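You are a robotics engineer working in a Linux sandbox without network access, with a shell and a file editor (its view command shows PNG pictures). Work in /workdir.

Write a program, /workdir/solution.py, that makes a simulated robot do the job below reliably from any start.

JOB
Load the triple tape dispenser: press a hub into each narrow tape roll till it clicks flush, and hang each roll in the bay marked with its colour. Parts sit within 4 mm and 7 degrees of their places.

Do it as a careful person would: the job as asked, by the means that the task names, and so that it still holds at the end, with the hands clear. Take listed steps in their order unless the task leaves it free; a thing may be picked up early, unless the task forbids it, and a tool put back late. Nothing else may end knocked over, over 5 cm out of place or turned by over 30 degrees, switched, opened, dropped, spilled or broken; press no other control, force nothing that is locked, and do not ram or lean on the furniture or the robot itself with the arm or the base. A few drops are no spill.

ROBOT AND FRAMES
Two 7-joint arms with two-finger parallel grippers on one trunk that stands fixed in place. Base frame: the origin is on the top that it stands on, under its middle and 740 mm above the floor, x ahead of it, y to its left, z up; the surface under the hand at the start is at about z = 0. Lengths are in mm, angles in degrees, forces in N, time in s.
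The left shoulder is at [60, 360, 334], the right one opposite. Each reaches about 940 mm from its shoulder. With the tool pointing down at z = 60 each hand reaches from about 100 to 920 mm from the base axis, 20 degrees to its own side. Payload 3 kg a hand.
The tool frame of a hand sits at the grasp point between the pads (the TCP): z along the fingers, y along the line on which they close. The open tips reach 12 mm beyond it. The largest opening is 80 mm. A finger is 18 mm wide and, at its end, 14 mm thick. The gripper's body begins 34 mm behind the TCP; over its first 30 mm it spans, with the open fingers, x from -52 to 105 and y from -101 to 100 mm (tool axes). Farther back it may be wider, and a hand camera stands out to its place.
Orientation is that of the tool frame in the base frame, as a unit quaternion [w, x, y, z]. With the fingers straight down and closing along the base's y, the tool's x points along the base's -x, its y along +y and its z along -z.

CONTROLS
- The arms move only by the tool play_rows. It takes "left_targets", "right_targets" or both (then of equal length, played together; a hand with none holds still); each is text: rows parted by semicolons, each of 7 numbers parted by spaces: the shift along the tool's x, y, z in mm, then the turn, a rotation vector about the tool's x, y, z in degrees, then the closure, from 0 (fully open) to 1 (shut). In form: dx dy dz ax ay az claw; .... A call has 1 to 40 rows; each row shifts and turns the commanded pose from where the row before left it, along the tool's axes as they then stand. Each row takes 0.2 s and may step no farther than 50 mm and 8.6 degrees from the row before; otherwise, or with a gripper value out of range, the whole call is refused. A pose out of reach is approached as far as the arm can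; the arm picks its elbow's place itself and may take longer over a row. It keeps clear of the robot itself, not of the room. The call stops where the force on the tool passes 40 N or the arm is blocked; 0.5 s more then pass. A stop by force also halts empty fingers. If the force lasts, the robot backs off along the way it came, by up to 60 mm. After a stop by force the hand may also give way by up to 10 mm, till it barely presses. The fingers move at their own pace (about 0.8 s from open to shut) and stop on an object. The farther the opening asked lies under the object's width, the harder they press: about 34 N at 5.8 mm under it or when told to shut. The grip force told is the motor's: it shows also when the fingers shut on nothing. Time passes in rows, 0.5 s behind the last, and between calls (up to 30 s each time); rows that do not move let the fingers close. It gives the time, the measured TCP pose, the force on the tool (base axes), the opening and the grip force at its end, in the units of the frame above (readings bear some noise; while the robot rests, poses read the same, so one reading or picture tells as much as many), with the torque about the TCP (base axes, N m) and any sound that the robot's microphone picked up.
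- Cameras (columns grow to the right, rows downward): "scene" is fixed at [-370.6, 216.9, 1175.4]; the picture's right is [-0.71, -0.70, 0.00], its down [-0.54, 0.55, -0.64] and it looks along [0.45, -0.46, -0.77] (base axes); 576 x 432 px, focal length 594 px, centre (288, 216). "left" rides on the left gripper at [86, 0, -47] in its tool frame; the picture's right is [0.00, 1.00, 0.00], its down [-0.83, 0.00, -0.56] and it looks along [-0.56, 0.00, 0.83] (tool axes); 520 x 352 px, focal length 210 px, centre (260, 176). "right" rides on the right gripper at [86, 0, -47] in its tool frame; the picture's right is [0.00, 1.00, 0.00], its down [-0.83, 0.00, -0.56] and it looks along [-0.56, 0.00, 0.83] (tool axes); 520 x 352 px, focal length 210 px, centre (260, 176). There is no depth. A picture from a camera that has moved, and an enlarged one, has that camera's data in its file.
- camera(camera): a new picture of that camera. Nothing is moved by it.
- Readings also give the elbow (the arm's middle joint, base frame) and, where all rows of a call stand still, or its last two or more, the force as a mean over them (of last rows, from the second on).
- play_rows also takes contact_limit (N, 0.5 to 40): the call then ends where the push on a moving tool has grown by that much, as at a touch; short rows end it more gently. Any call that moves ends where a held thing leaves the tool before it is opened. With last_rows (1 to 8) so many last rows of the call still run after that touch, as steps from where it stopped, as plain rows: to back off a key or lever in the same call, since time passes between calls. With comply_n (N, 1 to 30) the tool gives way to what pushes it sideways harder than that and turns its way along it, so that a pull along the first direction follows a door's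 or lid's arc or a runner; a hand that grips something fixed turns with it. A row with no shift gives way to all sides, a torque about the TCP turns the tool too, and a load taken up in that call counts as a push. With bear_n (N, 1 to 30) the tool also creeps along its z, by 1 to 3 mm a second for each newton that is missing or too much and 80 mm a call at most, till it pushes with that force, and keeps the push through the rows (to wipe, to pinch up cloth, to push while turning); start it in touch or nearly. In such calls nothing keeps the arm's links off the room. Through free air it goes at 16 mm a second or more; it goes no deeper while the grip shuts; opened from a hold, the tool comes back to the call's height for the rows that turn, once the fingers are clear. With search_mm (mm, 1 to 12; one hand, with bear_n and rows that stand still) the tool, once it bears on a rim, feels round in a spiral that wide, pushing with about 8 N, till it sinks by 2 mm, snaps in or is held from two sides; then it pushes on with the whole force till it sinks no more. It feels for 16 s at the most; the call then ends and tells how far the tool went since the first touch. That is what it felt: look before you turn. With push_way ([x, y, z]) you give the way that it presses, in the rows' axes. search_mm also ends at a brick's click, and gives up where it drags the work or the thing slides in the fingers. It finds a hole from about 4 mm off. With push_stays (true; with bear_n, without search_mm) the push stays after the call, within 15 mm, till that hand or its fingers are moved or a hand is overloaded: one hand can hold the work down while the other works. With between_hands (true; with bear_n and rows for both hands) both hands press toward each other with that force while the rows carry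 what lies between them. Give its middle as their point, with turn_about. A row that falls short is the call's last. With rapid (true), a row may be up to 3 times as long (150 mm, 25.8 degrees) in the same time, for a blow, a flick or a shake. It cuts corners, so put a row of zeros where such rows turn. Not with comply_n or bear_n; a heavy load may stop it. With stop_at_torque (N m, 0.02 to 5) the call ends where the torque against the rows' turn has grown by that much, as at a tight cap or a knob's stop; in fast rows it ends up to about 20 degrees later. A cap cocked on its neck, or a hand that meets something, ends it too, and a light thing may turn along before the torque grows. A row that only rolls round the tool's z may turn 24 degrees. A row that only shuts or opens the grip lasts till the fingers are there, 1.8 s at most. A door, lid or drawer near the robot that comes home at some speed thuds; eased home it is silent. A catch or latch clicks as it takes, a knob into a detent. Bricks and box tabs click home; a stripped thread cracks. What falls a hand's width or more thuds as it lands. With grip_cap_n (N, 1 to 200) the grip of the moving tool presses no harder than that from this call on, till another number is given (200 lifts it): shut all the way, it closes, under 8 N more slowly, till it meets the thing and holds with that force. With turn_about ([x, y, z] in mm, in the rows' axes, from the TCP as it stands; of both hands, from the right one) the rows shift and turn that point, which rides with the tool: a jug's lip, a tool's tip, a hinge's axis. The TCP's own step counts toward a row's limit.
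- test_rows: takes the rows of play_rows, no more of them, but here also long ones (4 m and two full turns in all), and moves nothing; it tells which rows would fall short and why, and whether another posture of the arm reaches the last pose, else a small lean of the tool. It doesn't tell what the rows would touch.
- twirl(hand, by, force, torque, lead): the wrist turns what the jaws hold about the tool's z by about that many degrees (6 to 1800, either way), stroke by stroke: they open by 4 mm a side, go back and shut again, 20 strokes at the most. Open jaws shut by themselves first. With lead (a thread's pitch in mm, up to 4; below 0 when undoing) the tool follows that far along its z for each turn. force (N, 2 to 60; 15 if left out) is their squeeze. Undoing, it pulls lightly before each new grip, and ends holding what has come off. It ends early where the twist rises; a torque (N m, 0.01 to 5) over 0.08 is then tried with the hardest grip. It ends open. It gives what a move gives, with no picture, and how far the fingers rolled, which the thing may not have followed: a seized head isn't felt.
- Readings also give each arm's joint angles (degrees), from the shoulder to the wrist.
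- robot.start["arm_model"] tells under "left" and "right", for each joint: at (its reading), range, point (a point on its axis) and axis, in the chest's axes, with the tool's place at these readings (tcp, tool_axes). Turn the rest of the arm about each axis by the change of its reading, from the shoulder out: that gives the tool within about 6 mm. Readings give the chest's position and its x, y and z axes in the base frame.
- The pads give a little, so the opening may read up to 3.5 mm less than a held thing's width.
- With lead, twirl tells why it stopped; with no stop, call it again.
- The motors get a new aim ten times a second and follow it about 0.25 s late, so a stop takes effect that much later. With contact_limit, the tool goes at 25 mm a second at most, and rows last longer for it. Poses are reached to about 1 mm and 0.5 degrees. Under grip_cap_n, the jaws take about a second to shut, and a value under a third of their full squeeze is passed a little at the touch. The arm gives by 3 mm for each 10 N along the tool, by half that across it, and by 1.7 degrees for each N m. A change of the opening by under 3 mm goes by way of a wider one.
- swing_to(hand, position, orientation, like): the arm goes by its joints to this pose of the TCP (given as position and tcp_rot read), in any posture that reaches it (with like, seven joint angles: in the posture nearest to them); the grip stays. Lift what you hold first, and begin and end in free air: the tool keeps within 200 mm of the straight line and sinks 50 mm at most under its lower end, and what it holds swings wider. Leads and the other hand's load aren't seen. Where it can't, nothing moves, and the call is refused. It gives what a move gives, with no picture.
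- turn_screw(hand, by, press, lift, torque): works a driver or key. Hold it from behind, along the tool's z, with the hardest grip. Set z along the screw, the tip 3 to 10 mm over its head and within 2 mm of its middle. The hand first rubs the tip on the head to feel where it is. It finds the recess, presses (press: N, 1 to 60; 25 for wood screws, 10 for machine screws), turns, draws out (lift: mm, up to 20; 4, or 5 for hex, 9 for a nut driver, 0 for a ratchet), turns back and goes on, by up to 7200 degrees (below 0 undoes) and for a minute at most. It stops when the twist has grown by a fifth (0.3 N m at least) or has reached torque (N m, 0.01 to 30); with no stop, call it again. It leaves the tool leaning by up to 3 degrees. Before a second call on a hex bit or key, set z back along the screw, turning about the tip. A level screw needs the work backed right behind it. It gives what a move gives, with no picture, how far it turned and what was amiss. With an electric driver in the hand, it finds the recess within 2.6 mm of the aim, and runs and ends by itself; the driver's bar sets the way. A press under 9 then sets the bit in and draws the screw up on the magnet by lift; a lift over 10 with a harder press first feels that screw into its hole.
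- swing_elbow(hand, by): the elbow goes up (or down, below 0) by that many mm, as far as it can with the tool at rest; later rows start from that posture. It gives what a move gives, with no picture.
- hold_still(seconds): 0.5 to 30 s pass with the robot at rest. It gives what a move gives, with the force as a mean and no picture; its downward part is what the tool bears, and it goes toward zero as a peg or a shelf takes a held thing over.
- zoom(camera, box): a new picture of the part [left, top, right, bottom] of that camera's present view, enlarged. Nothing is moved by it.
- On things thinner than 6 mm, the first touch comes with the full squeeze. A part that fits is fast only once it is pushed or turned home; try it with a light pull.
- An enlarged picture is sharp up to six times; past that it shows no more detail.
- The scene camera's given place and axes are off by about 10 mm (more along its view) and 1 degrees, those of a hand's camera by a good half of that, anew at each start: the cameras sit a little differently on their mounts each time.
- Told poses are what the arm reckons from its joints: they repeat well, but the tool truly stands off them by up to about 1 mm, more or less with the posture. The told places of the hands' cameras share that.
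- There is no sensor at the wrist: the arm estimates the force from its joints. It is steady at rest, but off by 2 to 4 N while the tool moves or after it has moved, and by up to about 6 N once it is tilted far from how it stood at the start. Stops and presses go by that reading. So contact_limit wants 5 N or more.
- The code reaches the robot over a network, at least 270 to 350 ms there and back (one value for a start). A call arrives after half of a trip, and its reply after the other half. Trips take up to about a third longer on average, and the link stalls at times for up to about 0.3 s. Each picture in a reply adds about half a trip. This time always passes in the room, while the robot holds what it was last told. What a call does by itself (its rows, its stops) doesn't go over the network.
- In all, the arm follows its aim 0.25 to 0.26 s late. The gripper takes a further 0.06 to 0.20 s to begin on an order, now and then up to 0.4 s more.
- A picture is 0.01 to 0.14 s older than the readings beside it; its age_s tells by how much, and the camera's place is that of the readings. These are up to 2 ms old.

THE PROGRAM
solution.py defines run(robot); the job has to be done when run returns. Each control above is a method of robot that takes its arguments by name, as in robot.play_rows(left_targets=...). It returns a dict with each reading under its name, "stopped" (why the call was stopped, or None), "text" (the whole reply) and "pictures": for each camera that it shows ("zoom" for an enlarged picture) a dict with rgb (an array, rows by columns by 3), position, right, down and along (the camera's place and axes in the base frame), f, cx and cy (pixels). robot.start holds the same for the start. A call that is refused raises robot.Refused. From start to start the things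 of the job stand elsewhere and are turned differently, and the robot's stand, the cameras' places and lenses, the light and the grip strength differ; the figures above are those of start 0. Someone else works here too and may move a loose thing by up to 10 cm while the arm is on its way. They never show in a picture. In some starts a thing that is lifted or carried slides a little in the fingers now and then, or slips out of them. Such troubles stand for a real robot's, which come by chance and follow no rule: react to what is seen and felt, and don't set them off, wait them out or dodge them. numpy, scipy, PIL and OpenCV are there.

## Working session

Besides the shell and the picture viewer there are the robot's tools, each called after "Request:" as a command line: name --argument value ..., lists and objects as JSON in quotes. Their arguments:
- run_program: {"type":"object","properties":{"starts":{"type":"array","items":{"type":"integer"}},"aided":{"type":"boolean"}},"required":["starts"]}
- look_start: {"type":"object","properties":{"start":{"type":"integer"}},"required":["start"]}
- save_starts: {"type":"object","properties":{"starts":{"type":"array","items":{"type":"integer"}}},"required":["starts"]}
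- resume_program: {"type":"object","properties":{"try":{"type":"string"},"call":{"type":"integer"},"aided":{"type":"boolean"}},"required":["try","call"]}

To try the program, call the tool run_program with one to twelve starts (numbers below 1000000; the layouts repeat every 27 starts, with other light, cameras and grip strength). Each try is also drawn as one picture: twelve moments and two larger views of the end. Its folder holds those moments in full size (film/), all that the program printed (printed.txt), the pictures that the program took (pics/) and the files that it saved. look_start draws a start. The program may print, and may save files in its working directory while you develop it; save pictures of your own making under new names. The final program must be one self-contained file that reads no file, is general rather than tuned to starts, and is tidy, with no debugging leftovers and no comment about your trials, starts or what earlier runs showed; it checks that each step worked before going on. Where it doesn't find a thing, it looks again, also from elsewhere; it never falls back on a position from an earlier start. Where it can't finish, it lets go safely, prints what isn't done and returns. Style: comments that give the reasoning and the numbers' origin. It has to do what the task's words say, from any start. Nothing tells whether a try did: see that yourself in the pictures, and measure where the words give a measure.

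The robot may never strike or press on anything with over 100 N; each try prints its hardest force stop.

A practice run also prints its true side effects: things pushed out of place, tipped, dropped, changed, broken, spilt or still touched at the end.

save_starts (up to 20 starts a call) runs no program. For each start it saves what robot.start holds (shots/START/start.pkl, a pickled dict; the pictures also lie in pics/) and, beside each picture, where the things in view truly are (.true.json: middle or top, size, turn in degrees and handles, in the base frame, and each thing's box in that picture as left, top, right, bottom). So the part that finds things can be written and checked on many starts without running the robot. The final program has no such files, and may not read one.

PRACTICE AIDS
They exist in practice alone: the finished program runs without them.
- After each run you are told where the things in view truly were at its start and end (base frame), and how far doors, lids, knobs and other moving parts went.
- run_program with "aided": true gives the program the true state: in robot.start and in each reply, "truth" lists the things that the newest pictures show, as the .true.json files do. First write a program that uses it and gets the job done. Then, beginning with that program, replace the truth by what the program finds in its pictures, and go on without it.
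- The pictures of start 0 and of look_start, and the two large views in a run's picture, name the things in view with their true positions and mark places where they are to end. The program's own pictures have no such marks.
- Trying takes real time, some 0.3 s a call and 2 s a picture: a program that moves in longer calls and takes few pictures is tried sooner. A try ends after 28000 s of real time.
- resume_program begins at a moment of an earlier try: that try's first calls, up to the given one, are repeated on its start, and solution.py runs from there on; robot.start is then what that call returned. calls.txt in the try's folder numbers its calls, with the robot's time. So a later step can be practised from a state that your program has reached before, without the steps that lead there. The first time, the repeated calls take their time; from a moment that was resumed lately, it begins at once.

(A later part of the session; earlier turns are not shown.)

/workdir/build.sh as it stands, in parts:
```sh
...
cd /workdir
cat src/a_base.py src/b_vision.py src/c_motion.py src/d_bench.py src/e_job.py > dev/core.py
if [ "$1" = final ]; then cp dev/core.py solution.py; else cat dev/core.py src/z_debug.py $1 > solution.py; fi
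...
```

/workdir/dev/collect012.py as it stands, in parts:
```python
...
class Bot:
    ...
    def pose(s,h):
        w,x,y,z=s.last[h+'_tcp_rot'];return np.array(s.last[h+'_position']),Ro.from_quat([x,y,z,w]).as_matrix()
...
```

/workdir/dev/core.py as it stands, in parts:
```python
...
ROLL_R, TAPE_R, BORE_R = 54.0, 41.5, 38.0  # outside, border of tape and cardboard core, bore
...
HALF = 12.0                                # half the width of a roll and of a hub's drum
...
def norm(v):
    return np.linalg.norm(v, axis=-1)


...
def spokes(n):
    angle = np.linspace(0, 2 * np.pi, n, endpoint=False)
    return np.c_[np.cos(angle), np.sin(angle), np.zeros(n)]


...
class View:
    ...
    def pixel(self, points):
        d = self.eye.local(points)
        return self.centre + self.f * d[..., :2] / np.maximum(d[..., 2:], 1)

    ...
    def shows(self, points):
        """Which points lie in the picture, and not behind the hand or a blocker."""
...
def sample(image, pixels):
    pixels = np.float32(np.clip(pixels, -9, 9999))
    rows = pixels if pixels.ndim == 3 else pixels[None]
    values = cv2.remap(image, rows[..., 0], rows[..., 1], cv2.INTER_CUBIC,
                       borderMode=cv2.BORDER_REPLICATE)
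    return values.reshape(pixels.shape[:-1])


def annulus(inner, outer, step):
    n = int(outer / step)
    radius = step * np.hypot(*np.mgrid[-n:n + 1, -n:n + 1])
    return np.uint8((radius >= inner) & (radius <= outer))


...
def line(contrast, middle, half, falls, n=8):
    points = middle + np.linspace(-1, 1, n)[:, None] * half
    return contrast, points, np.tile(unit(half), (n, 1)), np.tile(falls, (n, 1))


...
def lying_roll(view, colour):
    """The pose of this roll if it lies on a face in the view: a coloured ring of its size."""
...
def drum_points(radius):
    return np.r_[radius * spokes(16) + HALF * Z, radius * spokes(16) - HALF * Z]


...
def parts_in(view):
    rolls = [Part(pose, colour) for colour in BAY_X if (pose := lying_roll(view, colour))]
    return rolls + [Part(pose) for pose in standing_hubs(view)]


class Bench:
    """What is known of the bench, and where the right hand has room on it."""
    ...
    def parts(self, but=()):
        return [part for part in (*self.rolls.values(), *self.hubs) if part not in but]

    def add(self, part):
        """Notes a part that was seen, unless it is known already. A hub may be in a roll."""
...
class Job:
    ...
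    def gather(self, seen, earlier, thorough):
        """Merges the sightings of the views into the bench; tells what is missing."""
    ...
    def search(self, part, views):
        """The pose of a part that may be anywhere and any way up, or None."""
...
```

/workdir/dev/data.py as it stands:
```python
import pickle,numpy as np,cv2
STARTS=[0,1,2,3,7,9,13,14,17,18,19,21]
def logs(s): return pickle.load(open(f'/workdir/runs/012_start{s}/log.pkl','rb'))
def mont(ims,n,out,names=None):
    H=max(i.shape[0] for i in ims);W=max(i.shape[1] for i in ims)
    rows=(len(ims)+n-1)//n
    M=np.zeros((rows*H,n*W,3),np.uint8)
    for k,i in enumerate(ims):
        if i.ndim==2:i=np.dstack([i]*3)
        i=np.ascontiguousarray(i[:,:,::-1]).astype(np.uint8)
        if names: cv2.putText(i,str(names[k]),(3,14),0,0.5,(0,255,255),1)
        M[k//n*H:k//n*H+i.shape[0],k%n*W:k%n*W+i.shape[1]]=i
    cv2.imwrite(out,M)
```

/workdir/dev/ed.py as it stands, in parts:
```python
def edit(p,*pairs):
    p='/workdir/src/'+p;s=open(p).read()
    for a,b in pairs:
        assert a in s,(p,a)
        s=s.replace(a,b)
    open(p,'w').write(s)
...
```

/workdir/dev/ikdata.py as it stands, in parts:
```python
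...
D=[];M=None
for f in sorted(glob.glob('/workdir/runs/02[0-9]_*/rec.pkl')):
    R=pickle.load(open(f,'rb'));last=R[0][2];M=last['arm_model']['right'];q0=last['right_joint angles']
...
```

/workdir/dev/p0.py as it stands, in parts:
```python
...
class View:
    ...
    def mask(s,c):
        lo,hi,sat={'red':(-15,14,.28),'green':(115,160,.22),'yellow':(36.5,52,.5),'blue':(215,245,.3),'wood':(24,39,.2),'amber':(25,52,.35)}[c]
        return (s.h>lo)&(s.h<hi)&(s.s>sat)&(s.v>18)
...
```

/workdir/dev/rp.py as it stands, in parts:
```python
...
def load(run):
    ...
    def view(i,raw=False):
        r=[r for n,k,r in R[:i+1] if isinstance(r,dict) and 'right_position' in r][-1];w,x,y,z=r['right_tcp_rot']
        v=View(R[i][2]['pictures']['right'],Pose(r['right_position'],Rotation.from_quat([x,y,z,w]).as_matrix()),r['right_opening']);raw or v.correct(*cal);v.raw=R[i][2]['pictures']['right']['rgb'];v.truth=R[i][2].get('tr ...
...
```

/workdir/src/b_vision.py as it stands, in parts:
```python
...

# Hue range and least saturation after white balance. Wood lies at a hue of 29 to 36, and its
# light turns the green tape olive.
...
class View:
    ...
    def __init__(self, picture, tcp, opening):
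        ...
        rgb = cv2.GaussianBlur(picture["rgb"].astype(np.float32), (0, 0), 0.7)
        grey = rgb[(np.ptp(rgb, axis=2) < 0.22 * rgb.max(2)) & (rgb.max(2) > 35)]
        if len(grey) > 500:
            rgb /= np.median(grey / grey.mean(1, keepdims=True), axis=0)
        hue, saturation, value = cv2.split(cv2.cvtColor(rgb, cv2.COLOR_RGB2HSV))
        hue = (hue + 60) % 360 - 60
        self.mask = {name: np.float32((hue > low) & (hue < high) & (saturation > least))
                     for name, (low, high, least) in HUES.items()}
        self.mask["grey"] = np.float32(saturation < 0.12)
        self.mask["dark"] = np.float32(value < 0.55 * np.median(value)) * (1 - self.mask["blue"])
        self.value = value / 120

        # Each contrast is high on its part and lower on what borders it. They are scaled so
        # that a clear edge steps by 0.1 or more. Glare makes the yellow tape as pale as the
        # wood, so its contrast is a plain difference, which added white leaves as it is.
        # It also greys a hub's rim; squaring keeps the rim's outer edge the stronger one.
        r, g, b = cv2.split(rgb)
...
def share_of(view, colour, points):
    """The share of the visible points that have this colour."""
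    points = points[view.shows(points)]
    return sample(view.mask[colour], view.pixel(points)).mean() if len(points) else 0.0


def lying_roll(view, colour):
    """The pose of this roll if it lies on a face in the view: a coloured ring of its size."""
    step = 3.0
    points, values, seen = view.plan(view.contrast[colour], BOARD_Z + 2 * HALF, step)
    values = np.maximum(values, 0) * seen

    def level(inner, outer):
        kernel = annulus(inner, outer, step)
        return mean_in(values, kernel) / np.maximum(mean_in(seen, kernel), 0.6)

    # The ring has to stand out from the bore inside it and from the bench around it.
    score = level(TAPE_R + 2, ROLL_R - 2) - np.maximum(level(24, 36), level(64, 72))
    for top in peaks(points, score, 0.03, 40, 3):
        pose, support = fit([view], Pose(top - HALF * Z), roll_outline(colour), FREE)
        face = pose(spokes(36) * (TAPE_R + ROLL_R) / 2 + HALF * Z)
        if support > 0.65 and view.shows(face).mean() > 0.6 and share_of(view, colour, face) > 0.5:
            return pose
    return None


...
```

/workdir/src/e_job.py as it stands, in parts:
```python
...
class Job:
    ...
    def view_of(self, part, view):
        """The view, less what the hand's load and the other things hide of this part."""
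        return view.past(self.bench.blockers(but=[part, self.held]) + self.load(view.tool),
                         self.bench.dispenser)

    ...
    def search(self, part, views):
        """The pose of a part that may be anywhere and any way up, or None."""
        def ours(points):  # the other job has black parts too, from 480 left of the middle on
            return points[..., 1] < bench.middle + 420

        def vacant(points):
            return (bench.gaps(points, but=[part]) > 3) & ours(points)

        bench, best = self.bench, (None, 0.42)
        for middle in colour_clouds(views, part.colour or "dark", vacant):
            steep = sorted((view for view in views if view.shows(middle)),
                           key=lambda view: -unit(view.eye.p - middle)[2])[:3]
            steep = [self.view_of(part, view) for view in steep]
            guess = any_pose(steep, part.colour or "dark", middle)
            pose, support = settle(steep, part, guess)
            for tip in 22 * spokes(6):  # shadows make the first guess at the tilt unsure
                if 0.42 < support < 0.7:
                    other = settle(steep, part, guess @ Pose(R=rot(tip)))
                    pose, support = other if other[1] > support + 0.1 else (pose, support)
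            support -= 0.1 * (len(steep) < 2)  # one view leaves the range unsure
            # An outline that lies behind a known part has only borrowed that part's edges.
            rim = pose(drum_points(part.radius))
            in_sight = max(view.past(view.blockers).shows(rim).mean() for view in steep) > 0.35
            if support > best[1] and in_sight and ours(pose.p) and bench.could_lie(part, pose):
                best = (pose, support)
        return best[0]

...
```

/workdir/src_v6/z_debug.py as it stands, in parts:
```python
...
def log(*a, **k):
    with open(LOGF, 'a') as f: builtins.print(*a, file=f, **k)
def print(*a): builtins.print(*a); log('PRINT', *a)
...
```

View /tmp/a.png

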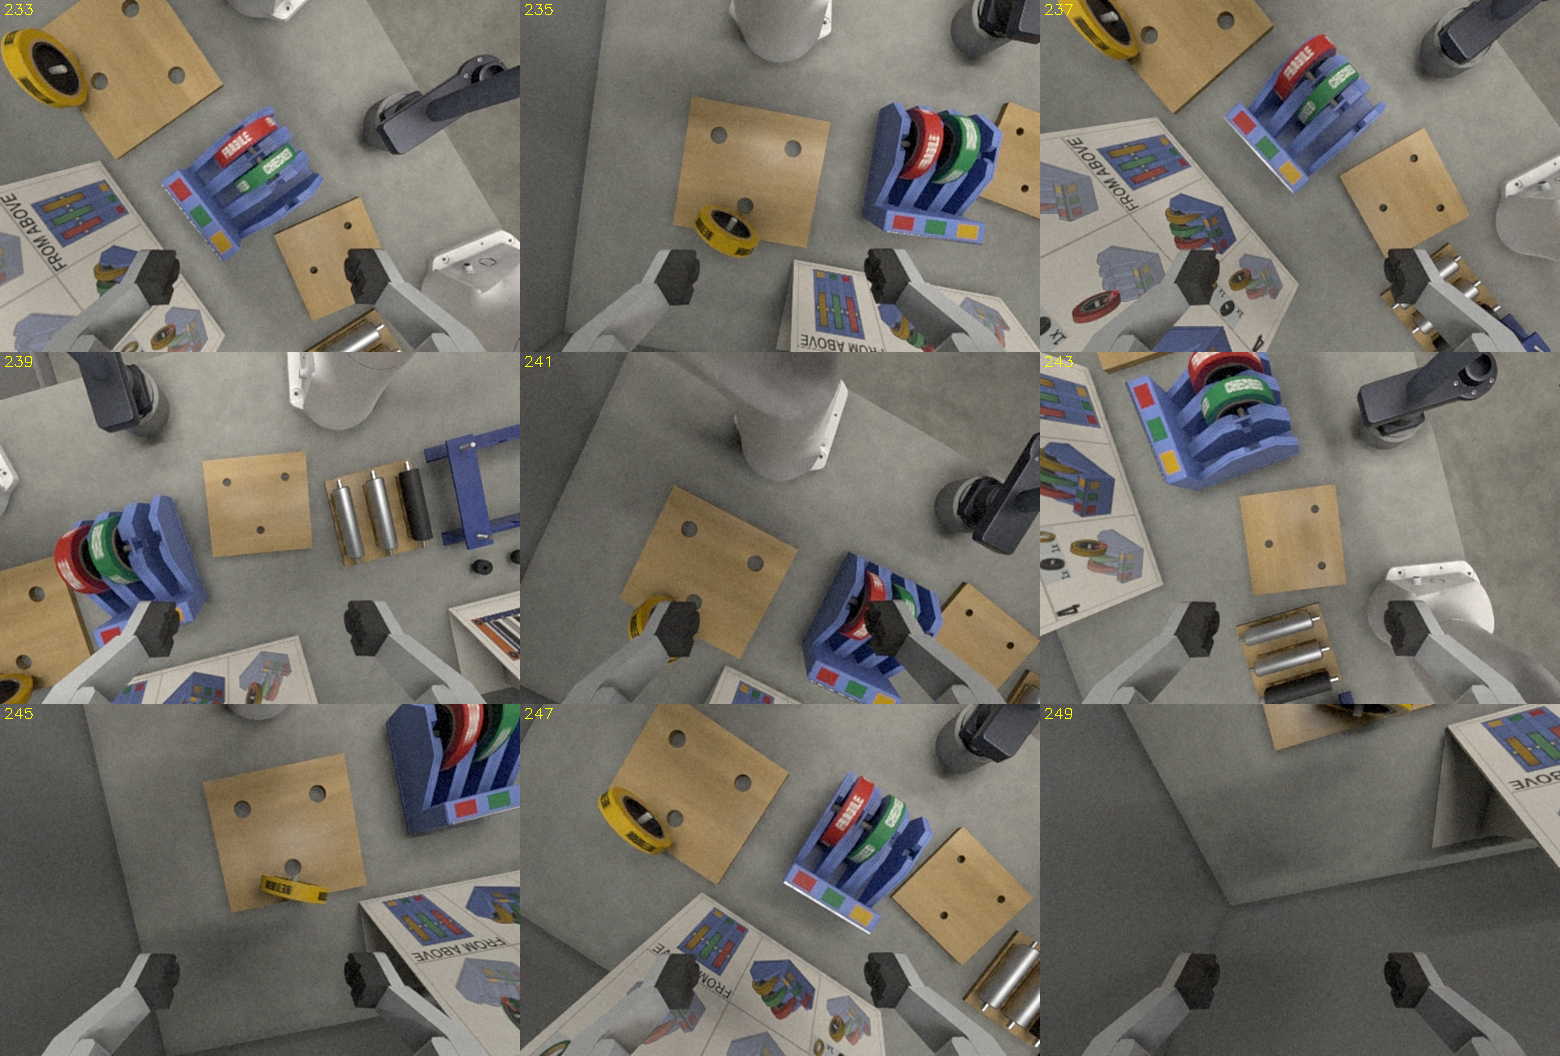

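```bash
cd /workdir && cat dev/mksearch.py; cat > dev/t_wood.py <<'E'
import sys,glob;sys.path.insert(0,'/workdir/dev')
from rp import *
def hs(raw):
    rgb = cv2.GaussianBlur(raw.astype(np.float32), (0, 0), 0.7)
    grey = rgb[(np.ptp(rgb, axis=2) < 0.22 * rgb.max(2)) & (rgb.max(2) > 35)]
    rgb /= np.median(grey / grey.mean(1, keepdims=True), axis=0)
    return cv2.split(cv2.cvtColor(rgb, cv2.COLOR_RGB2HSV))
if __name__=='__main__':
  for d in sorted(glob.glob('runs/02[5-9]_*')+glob.glob('runs/03*_*')):
    run=d[5:]
    try:R,view=load(run)
    except Exception as e:continue
    L=open(d+'/log.txt').read()
    m=re.search(r'BENCH .*yellow\[(.*?)\]',L)
    if not m:continue
    p=np.array(m.group(1).split(),float)
    calls=[int(x) for x in re.findall(r'^ +(\d+) camera',L[:m.start()],re.M)]
    W=[];Yl=[]
    for i in calls:
        v=view(i);h,s,val=hs(v.raw)
        w=cv2.erode(np.uint8((h>22)&(h<52)&(s>0.15)),np.ones((15,15)))>0
        W.append(np.c_[h[w],s[w]])
        P=p+HALF*Z+spokes(36)*48;P=P[v.shows(P)]
        if len(P):Yl.append(np.c_[sample(h,v.pixel(P)),sample(s,v.pixel(P))])
    W=np.concatenate(W);Yl=np.concatenate(Yl)
    print(run[:3],run[9:],'wood h',np.percentile(W[:,0],[5,50,95]),'s',np.percentile(W[:,1]*100,[5,50,95]).astype(int),'in-yellow %.2f'%((W[:,0]>35.5)&(W[:,1]>.35)).mean(),'| yel h',np.percentile(Yl[:,0],[15,50,85]),'s',np.percentile(Yl[:,1]*100,[15,50,85]).astype(int))
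E
OMP_NUM_THREADS=1 python dev/t_wood.py > /tmp/wood.txt; sort -k14 /tmp/wood.txt | awk '{print}' | sort -t'|' -k1.1 | awk -F'in-yellow ' '{print $2 "\t" $1}' | sort | awk 'NR%4==0 || NR>58'
```

```text
import sys,glob;sys.path.insert(0,'/workdir/dev')
from rp import *
out=[]
for d in sorted(glob.glob('/workdir/runs/0[12]*')):
    run=d.split('/')[-1]
    if int(run[:3])<19:continue
    try:R,view=load(run);L=open(d+'/log.txt').read().split('\n')
    except Exception as e:continue
    S=[];cur=None
    for l in L:
        if l.startswith('> survey'):cur=[];S.append(cur)
        elif l.startswith(('< survey','> let_go')):cur=None
        elif cur is not None and (m:=re.match(r'   (\d+) camera',l)):cur.append(int(m.group(1)))
    seen=collections.Counter()
    for I in S:
        if len(I)<3 or R[I[0]][2].get('truth') is None:continue
        T=[]
        for i in I[::-1]:
            for t in R[i][2]['truth']:
                if not any(u['name']==t['name'] and (t['name']!='tape hub' or norm(np.subtract(u['centre'],t['centre']))<12) for u in T):T.append(t)
        odd=[k for k,t in enumerate(T) if ('narrow' in t['name'] or t['name']=='tape hub') and (5<t['tilt']<175 or t['centre'][2]>40) and abs(t['centre'][2]-70)>1.5
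             and not(t['name']=='tape hub' and any('narrow' in u['name'] and norm(np.subtract(u['centre'],t['centre']))<5 for u in T))]
        key=lambda k:(T[k]['name'],*np.round(np.array(T[k]['centre'])/10))
        odd=[k for k in odd if seen[key(k)]<2]
        for k in odd:seen[key(k)]+=1
        if odd:
            V=[view(i) for i in I[:8]]
            out.append(dict(run=run,I=I,T=T,odd=odd,V=[dict(pic=R[i][2]['pictures']['right'],tool=(v.tool.p,v.tool.R),eye=(v.eye.p,v.eye.R),op=v.opening) for i,v in zip(I,V)]))
pickle.dump(out,open('/workdir/dev/search.pkl','wb'));print(len(out),sum(len(o['odd']) for o in out))
0.04 | yel h [40.4 42.1 43. ] s [65 76 84]	025 54 wood h [31.3 33.9 35.3] s [34 44 49] 
0.06 | yel h [ 40.7  42.  200.3] s [61 78 86]	027 216 wood h [31.  34.1 35.6] s [31 46 51] 
0.07 | yel h [38.1 41.5 42.8] s [56 79 86]	029 157 wood h [30.9 33.9 35.9] s [30 46 56] 
0.08 | yel h [38.9 42.1 43. ] s [51 78 82]	027 231 wood h [31.2 34.  37.6] s [32 44 58] 
0.10 | yel h [39.9 41.5 42.5] s [49 78 85]	025 61 wood h [30.8 34.2 36. ] s [31 46 51] 
0.13 | yel h [39.7 41.8 42.6] s [67 80 84]	030 307 wood h [31.1 34.4 36.1] s [31 47 51] 
0.15 | yel h [40.4 41.5 42.5] s [64 75 82]	030 300 wood h [32.  34.5 40.5] s [34 47 82] 
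0.19 | yel h [38.  41.6 42.7] s [53 78 83]	029 150 wood h [30.6 34.1 38. ] s [32 45 61] 
0.20 | yel h [38.6 41.8 42.9] s [57 79 86]	029 154 wood h [31.7 34.5 41.5] s [36 47 81] 
0.22 | yel h [38.4 41.8 42.9] s [56 79 87]	026 76 wood h [31.3 34.3 41.5] s [35 45 79] 
0.23 | yel h [38.2 41.6 42.8] s [57 82 89]	029 137 wood h [31.  34.5 41.4] s [34 49 83] 
0.26 | yel h [40.1 42.  43. ] s [66 79 86]	028 95 wood h [31.8 34.8 42.3] s [34 48 84] 
0.27 | yel h [39.4 41.9 43.2] s [54 79 85]	028 83 wood h [31.6 34.6 41.9] s [35 47 81] 
0.32 | yel h [39.  41.  42.8] s [57 73 87]	030 305 wood h [31.9 34.8 41. ] s [37 47 84] 
0.43 | yel h [38.5 42.2 43.4] s [53 80 87]	030 309 wood h [31.9 35.2 42.4] s [36 47 84] 
```

```bash
cd /workdir && wc -l /tmp/wood.txt; awk -F'in-yellow ' '{print $2 "\t" $1}' /tmp/wood.txt | sort | (head -4; echo; tail -5); cat > /tmp/m.py <<'E'
import sys;sys.path.insert(0,'/workdir/dev')
from t_wood import *
ims=[]
for run,I in (('030_start309',[235,245,247]),('030_start305',[None]),('028_start83',[None])):
    R,view=load(run)
    for i in I:
        if i is None:i=[k for k,r in enumerate(R) if r[0]=='camera'][6]
        v=view(i);h,s,val=hs(v.raw)
        m2=cv2.morphologyEx(np.float32((h>35.5)&(h<52)&(s>.35)&(h+25*s>51)),cv2.MORPH_CLOSE,annulus(0,4.3,1))
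        ims+=[v.raw,np.dstack([v.mask['yellow']]*3)*255,np.dstack([m2]*3)*255]
mont(ims,3,'/tmp/a.png',list(range(len(ims))))
E
python /tmp/m.py
```

```text
59 /tmp/wood.txt
0.03 | yel h [40.8 42.2 43.5] s [65 78 83]	029 135 wood h [31.3 34.2 35.3] s [31 46 50] 
0.04 | yel h [40.1 42.1 42.7] s [66 80 83]	027 226 wood h [30.8 34.4 35.4] s [30 47 50] 
0.04 | yel h [40.2 41.6 42.6] s [64 78 84]	027 220 wood h [31.  34.1 35.5] s [32 45 50] 
0.04 | yel h [40.4 42.1 43. ] s [65 76 84]	025 54 wood h [31.3 33.9 35.3] s [34 44 49] 
```

View /tmp/a.png

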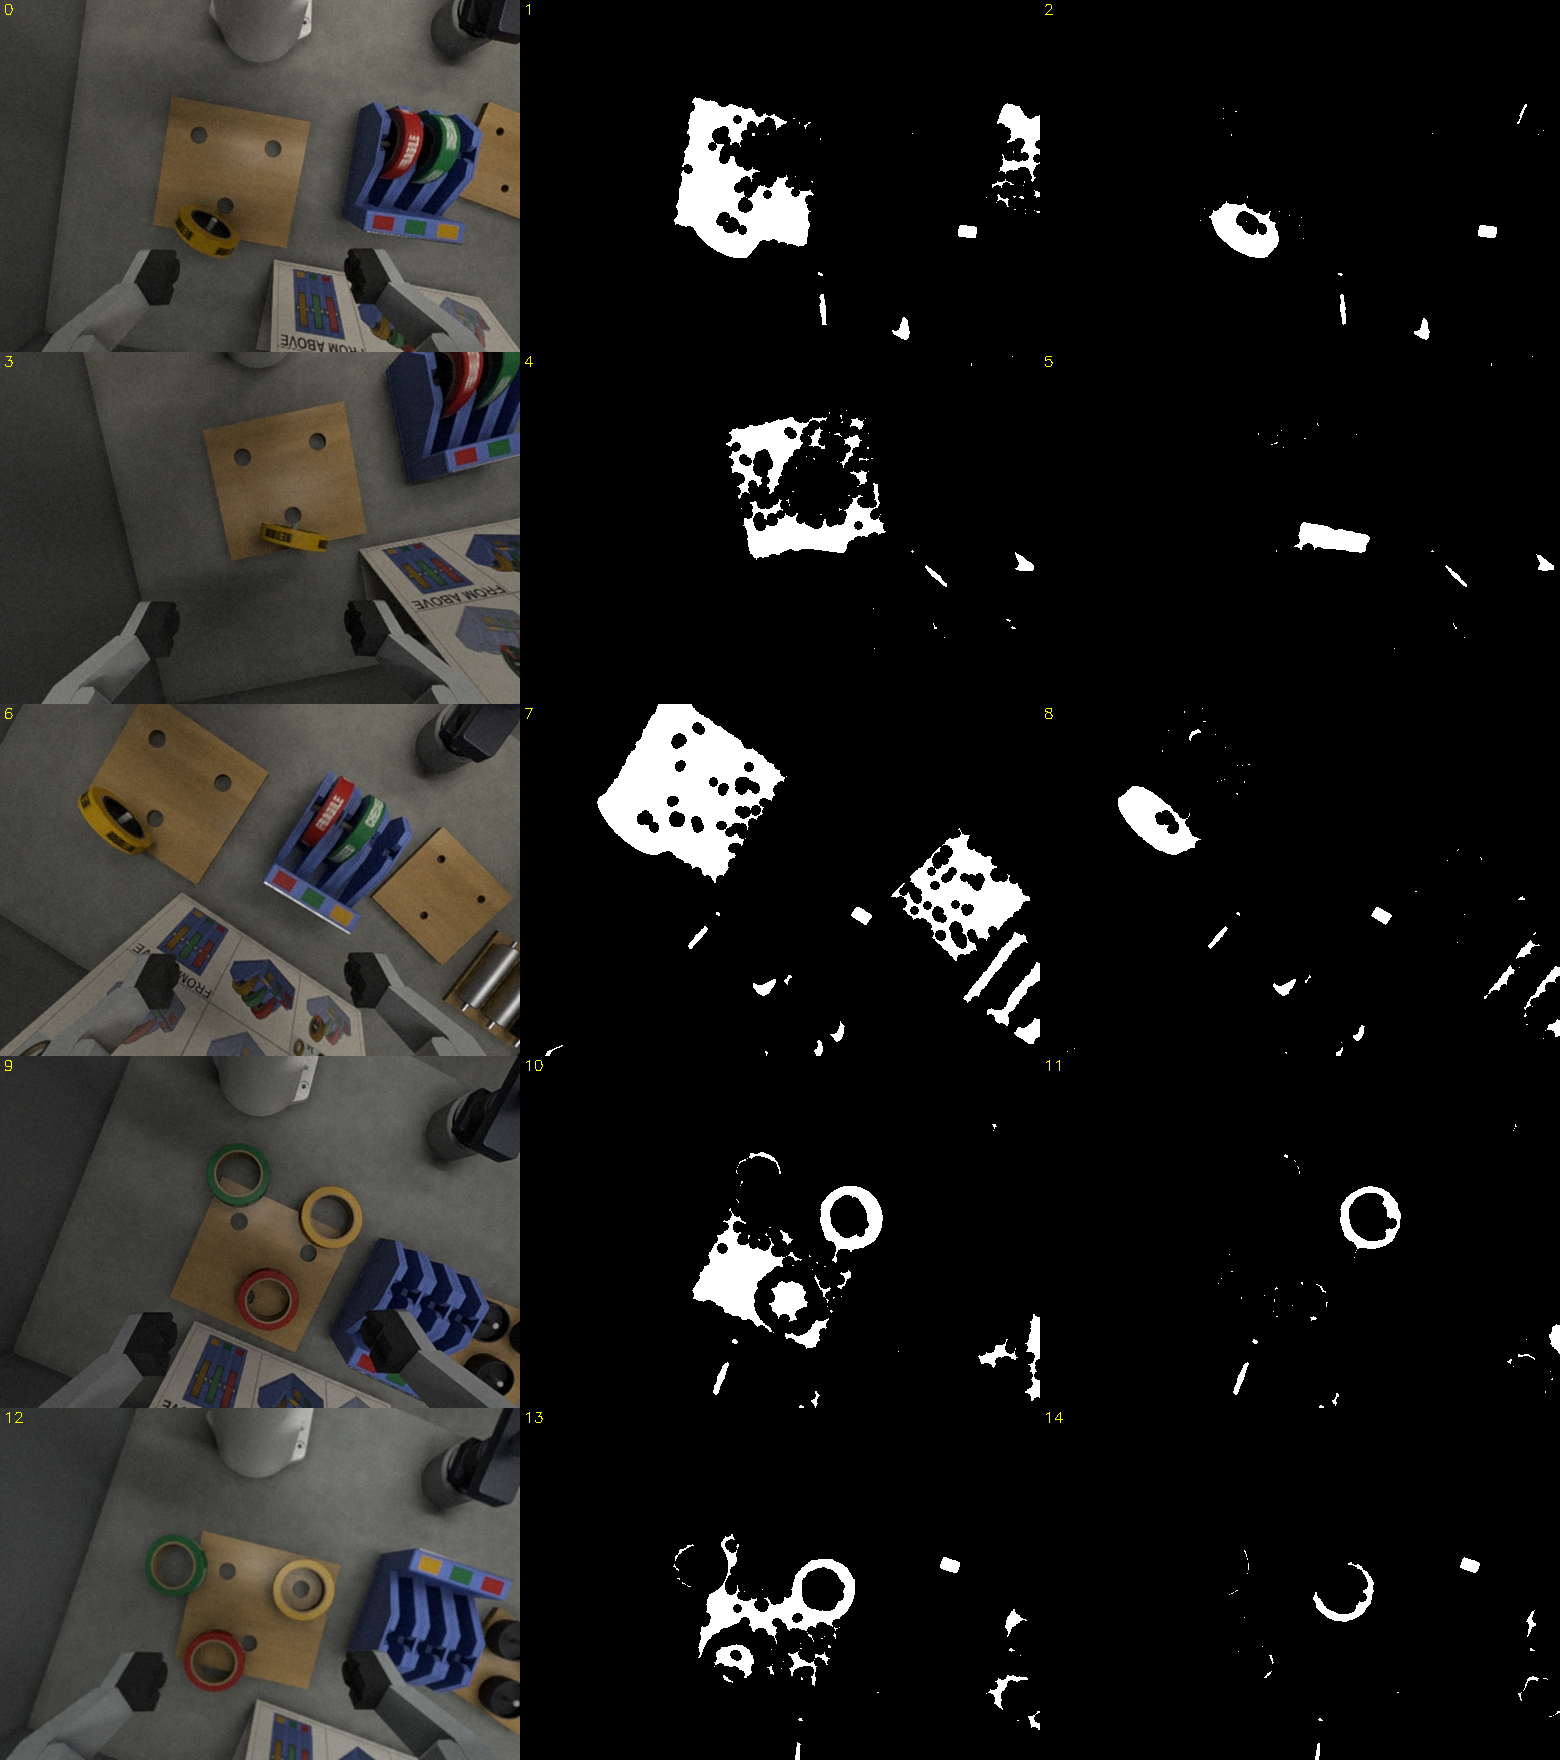

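```bash
cd /workdir && cat > dev/t_wood2.py <<'E'
import sys,glob;sys.path.insert(0,'/workdir/dev')
from t_wood import *
out={}
for d in sorted(glob.glob('runs/02[0-9]_*')+glob.glob('runs/03*_*')):
    run=d[5:]
    try:R,view=load(run)
    except Exception as e:continue
    L=open(d+'/log.txt').read()
    m=re.search(r'BENCH .*yellow\[(.*?)\]t([\d.]+)',L)
    if not m:continue
    p=np.array(m.group(1).split(),float)
    calls=[int(x) for x in re.findall(r'^ +(\d+) camera',L[:m.start()],re.M)]
    W=[];Yl=[np.zeros((0,2))]
    for i in calls:
        v=view(i);h,s,val=hs(v.raw)
        w=cv2.erode(np.uint8((h>22)&(h<52)&(s>0.15)),np.ones((9,9)))
        w=cv2.fillConvexPoly(w,cv2.convexHull(np.int32(v.pixel(p+1.3*drum_points(ROLL_R)))),0)>0
        W.append(np.c_[h[w],s[w]])
        q=lying_roll(v,'yellow')
        if q:
            P=q(HALF*Z+spokes(72)*48);P=P[v.shows(P)];Yl.append(np.c_[sample(h,v.pixel(P)),sample(s,v.pixel(P))])
    if W:out[run]=(np.concatenate(W),Yl)
pickle.dump(out,open('/tmp/wood.pkl','wb'))
W=np.concatenate([o[0] for o in out.values()]);Yl=np.concatenate([y for o in out.values() for y in o[1]])
im=np.zeros((80,100,3))
for c,A in ((2,W),(0,Yl)):
    H=np.histogram2d(A[:,1],A[:,0],bins=(80,100),range=((.2,1),(26,46)))[0];im[...,c]=np.log1p(H)/np.log1p(H.max())*255
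im[...,1]=im[...,2]*.7
im=cv2.resize(im[::-1].astype(np.uint8),None,fx=8,fy=8,interpolation=0)
for h in range(28,46,2):cv2.putText(im,str(h),((h-26)*40,635),0,.5,(255,255,255));cv2.line(im,((h-26)*40,0),((h-26)*40,640),(90,90,90))
for s in range(3,10):cv2.putText(im,str(s/10),(0,640-(s-2)*80),0,.5,(255,255,255));cv2.line(im,(0,640-(s-2)*80),(800,640-(s-2)*80),(90,90,90))
cv2.imwrite('/tmp/a.png',im[...,::-1])
E
OMP_NUM_THREADS=1 python dev/t_wood2.py
```

```text
(no output)
```

View /tmp/a.png

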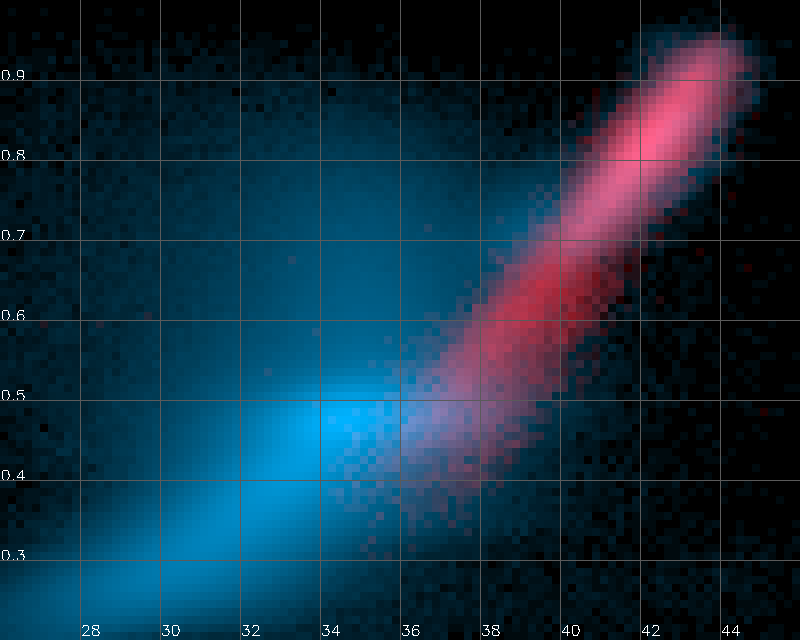

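```bash
cd /workdir && cat > /tmp/m.py <<'E'
import pickle,numpy as np
o=pickle.load(open('/tmp/wood.pkl','rb'))
for k,t in ((25,51),(25,50),(20,48),(15,45.5),(15,45)):
    G=[];Wm=[]
    for r,(W,Ys) in o.items():
        f=lambda A:(A[:,0]>35.5)*(A[:,0]<52)*(A[:,1]>.35)*np.where(A[:,0]+k*A[:,1]>t,1,.3)
        G+=[f(y).mean() for y in Ys if len(y)]
        W=W[W[:,0]<39.5];Wm.append((f(W)==1).mean())
    print(k,t,len(G),np.sort(G)[:8].round(2),(np.array(G)<.5).sum(),'wood',np.sort(Wm)[-4:].round(3))
E
python /tmp/m.py; grep -n 'mask\[' src/*.py | grep -v '"blue"\|"dark"\]\|"grey"'; ls dev
```

```text
25 51 403 [0.45 0.45 0.49 0.5  0.53 0.54 0.54 0.57] 4 wood [0.016 0.017 0.019 0.021]
25 50 403 [0.53 0.53 0.54 0.57 0.59 0.61 0.61 0.62] 0 wood [0.026 0.027 0.028 0.033]
20 48 403 [0.51 0.51 0.51 0.55 0.57 0.57 0.58 0.59] 0 wood [0.018 0.02  0.021 0.023]
15 45.5 403 [0.5  0.51 0.53 0.57 0.57 0.59 0.6  0.6 ] 0 wood [0.016 0.019 0.021 0.021]
15 45 403 [0.51 0.54 0.56 0.59 0.6  0.61 0.67 0.67] 0 wood [0.025 0.026 0.027 0.03 ]
src/b_vision.py:297:    return sample(view.mask[colour], view.pixel(points)).mean() if len(points) else 0.0
src/b_vision.py:385:    hits = (seen * [sample(view.mask[colour], view.pixel(flat)) > 0.5 for view in views]).sum(0)
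src/b_vision.py:423:    count, labels, stats, _ = cv2.connectedComponentsWithStats(np.uint8(view.mask[colour]))
a.png
b.png
cal.pkl
collect012.py
core.py
data.py
drop.py
drop2.py
drop3.py
drop4.py
ed.py
geo.py
ik.pkl
ikdata.py
ikfit.py
kin.py
lg.sh
lib0.py
m0.png
m1.png
m2.png
mkroll.py
mksearch.py
mont.py
ob.pkl
p0.py
plans.sh
res114.py
res76.py
rolls.pkl
rp.py
search.pkl
slips.py
stands.py
sum.py
survey.py
t.py
t_ba.py
t_bias.py
t_cal.py
t_con.py
t_det.py
t_edge.py
t_held.py
t_hub.py
t_land.py
t_leaf.py
t_marks.py
t_moved.py
t_orth.py
t_plan.py
t_search.py
t_search2.py
t_up.py
t_wood.py
t_wood2.py
t_yel.py
truth.py
up.pkl
```

```bash
cd /workdir && python - <<'E'
import sys;sys.path.insert(0,'dev')
from ed import *
edit('b_vision.py',('''        self.mask["grey"] = np''','''        # Pale yellow counts for less: it may be the tape in glare, but also the wood.
        self.mask["yellow"] *= np.where(hue + 20 * saturation > 48, 1, 0.3)
        self.mask["grey"] = np'''),
('share_of(view, colour, face) > 0.5','share_of(view, colour, face) > 0.4'),
('connectedComponentsWithStats(np.uint8(view.mask[colour]))','connectedComponentsWithStats(np.uint8(view.mask[colour] > 0))'),
('Wood lies at a hue of 29 to 36','Wood lies at a hue of 29 to 37'))
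E
./build.sh && export OMP_NUM_THREADS=1 OPENBLAS_NUM_THREADS=1 && cat > dev/t_gather.py <<'E'
"""replays the surveys of recorded runs through gather"""
import sys,glob;sys.path.insert(0,'/workdir/dev')
from rp import *
from multiprocessing import Pool
def one(run):
    R,view=load(run);L=open(f'/workdir/runs/{run}/log.txt').read().split('\n');S=[];cur=None;pressed=set();out=[]
    j=Job.__new__(Job);j.held=j.grip=None;b=j.bench=Bench();first=[]
    for l in L:
        if l.startswith('> survey'):cur=first[-6:] if not S else [];S.append([cur,set(pressed),None])
        elif l.startswith('< push_home'):pressed.add(re.match(r'< push_home ([a-z]+)',l).group(1))
        elif 'BENCH' in l:S[-1][2]=l
        elif l.startswith(('< survey','> let_go')):cur=None
        elif m:=re.match(r'   (\d+) camera',l):(first if cur is None else cur).append(int(m.group(1)))
    for k,(I,pr,B) in enumerate(S):
        b.pressed=set(pr);b.filled=set(pr);seen={};lead=6 if k==0 else 1 if pr else 0;earlier=b.parts();miss=['?']
        for n,i in enumerate(I):
            v=view(i);seen[v]=parts_in(v)
            if n>lead and not (miss:=j.gather(seen,earlier,n-lead>1)):break
        old=[np.array(x.split(),float) for x in re.findall(r'(?:red|green|yellow|hub)\[(.*?)\]',B or '')]
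        dev=max([min(norm(p.pose.p-o) for o in old) for p in b.parts()] or [0]) if old else -1
        if miss or n+1!=len(I) or abs(dev)>1.5 or dev<0:out.append(f'{run} S{k}@{I[0]} {n+1}/{len(I)} {miss} dev{dev:.1f}')
    return out
if __name__=='__main__':
    runs=[d.split('/')[-1] for a in sys.argv[1:] for d in sorted(glob.glob(f'/workdir/runs/{a}*'))]
    for o in Pool(2).imap(one,runs):
        for s in o:print(s,flush=True)
E
time python dev/t_gather.py 030 027; timeout 300 python dev/t_search.py | grep -i 'yellow\|Counter'
```

```text
1871 solution.py
030_start306 S1@48 3/3 ['the yellow roll'] dev0.1
030_start309 S1@233 4/10 [] dev-1.0
030_start309 S2@254 4/9 [] dev0.5
027_start216 S0@10 9/9 [] dev3.1
027_start216 S1@226 3/3 [] dev2.5
027_start217 S1@239 3/3 [] dev2.7
027_start220 S1@220 3/3 [] dev1.7
027_start223 S2@259 4/4 [] dev9.6
027_start223 S3@277 5/5 [] dev20.7
027_start223 S4@306 4/4 [] dev9.0
027_start226 S2@119 3/3 [] dev107.8
027_start226 S3@157 3/4 [] dev47.5
027_start227 S2@198 4/5 [] dev0.4
027_start228 S3@233 3/3 [] dev2.0
027_start228 S4@275 3/3 [] dev3.1
027_start233 S1@229 3/3 ['the green roll'] dev0.3
027_start237 S0@10 8/8 [] dev10.8
real	2m55.990s
user	5m34.509s
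sys	0m3.700s
multiprocessing.pool.RemoteTraceback: 
"""
Traceback (most recent call last):
  File "/workdir/dev/t_search.py", line 21, in one
    p=j.search(part,V[:n])
  File "/workdir/dev/core.py", line 1416, in search
    pose, support = settle(steep, part, guess)
                    ~~~~~~^^^^^^^^^^^^^^^^^^^^
  File "/workdir/dev/core.py", line 1222, in settle
    if views[0].dispenser and to_dispenser(views[0].dispenser.local(pose.p)) < 0:
       ~~~~~^^^
IndexError: list index out of range
"""

The above exception was the direct cause of the following exception:

Traceback (most recent call last):
  File "/workdir/dev/t_search.py", line 26, in <module>
    O=Pool(2).map(one,[(i,k) for i,d in enumerate(D) for k in d['odd']],1)
IndexError: list index out of range
```

```bash
cd /workdir && python - <<'E'
import sys;sys.path.insert(0,'dev')
from ed import *
edit('e_job.py',('''            steep = [self.view_of(part, view) for view in steep]
''','''            if not steep:
                continue
            steep = [self.view_of(part, view) for view in steep]
'''))
E
./build.sh && export OMP_NUM_THREADS=1 OPENBLAS_NUM_THREADS=1; grep -h "BENCH\|fit search" runs/030_start306/log.txt | cut -c1-250| head -5;  grep -h "BENCH\|fit search" runs/027_start233/log.txt | cut -c1-250 | head -6
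cat > /tmp/m.py <<'E'
import sys;sys.path.insert(0,'/workdir/dev')
from rp import *
ims=[]
for run,a,c in (('030_start306',48,'yellow'),('027_start233',229,'green')):
    R,view=load(run);I=[k for k,r in enumerate(R) if r[0]=='camera' and k>=a][:3]
    V=[view(i) for i in I];ims+=[v.raw for v in V]+[np.dstack([v.mask[c]]*3)*255 for v in V]
mont(ims,3,'/tmp/a.png',list(range(len(ims))))
E
python /tmp/m.py; timeout 400 python dev/t_search.py | grep -i 'yellow\|Counter'
```

```text
1873 solution.py
      fit search 3 outline [P[ 178.8 -729.8   23.2]t10.9,0.99]
      fit search 3 outline [P[ 175.1 -748.8   22.9]t49.4,0.23]
      fit search 2 outline [P[ 179.  -729.8   23.2]t10.8,0.99]
      fit search 3 outline [P[ 178.8 -729.8   23.2]t10.9,0.99]
      fit search 3 outline [P[  94.9 -601.    24.1]t0.3,0.83]
      fit search 3 outline [P[ 135.  -540.2   19.2]t9.0,0.88]
      fit search 3 outline [P[ 163.5 -564.5   45.1]t83.8,0.33]
      fit search 3 outline [P[ 135.  -540.2   19.3]t8.9,0.88]
  BENCH [red[ 366.1 -448.8   24. ]t0.0,green[ 222.8 -696.    19.7]t7.8,yellow[ 135.  -540.2   19.2]t9.0,hub[341.3   5.2  24. ]t0.0,hub[418.6 -70.9  24. ]t0.0,hub[  71.  -174.1   21. ]t0.0] P[ 332.3 -275.8    0. ]t0.0 P[ 289.2 -527.9    0. ]t0.0 set()
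  BENCH [red[ 365.6 -224.2   69.4]t89.9,green[ 366.9 -274.6   69.3]t89.9,yellow[ 369.  -324.7   68.8]t89.7] P[ 332.4 -276.2    0. ]t0.0 P[ 289.3 -528.1    0. ]t0.0 {'yellow', 'green', 'red'}
(125, 3) 028_start88@267 yellow [447.0, -609.0, 21.0] t10 n3/3 poor [5.5 1.6 3. ] dt1
Counter({'ok': 185, 'none': 8, 'poor': 5, 'wrong': 3}) 3.135135135135135 1.1842739885719262
```

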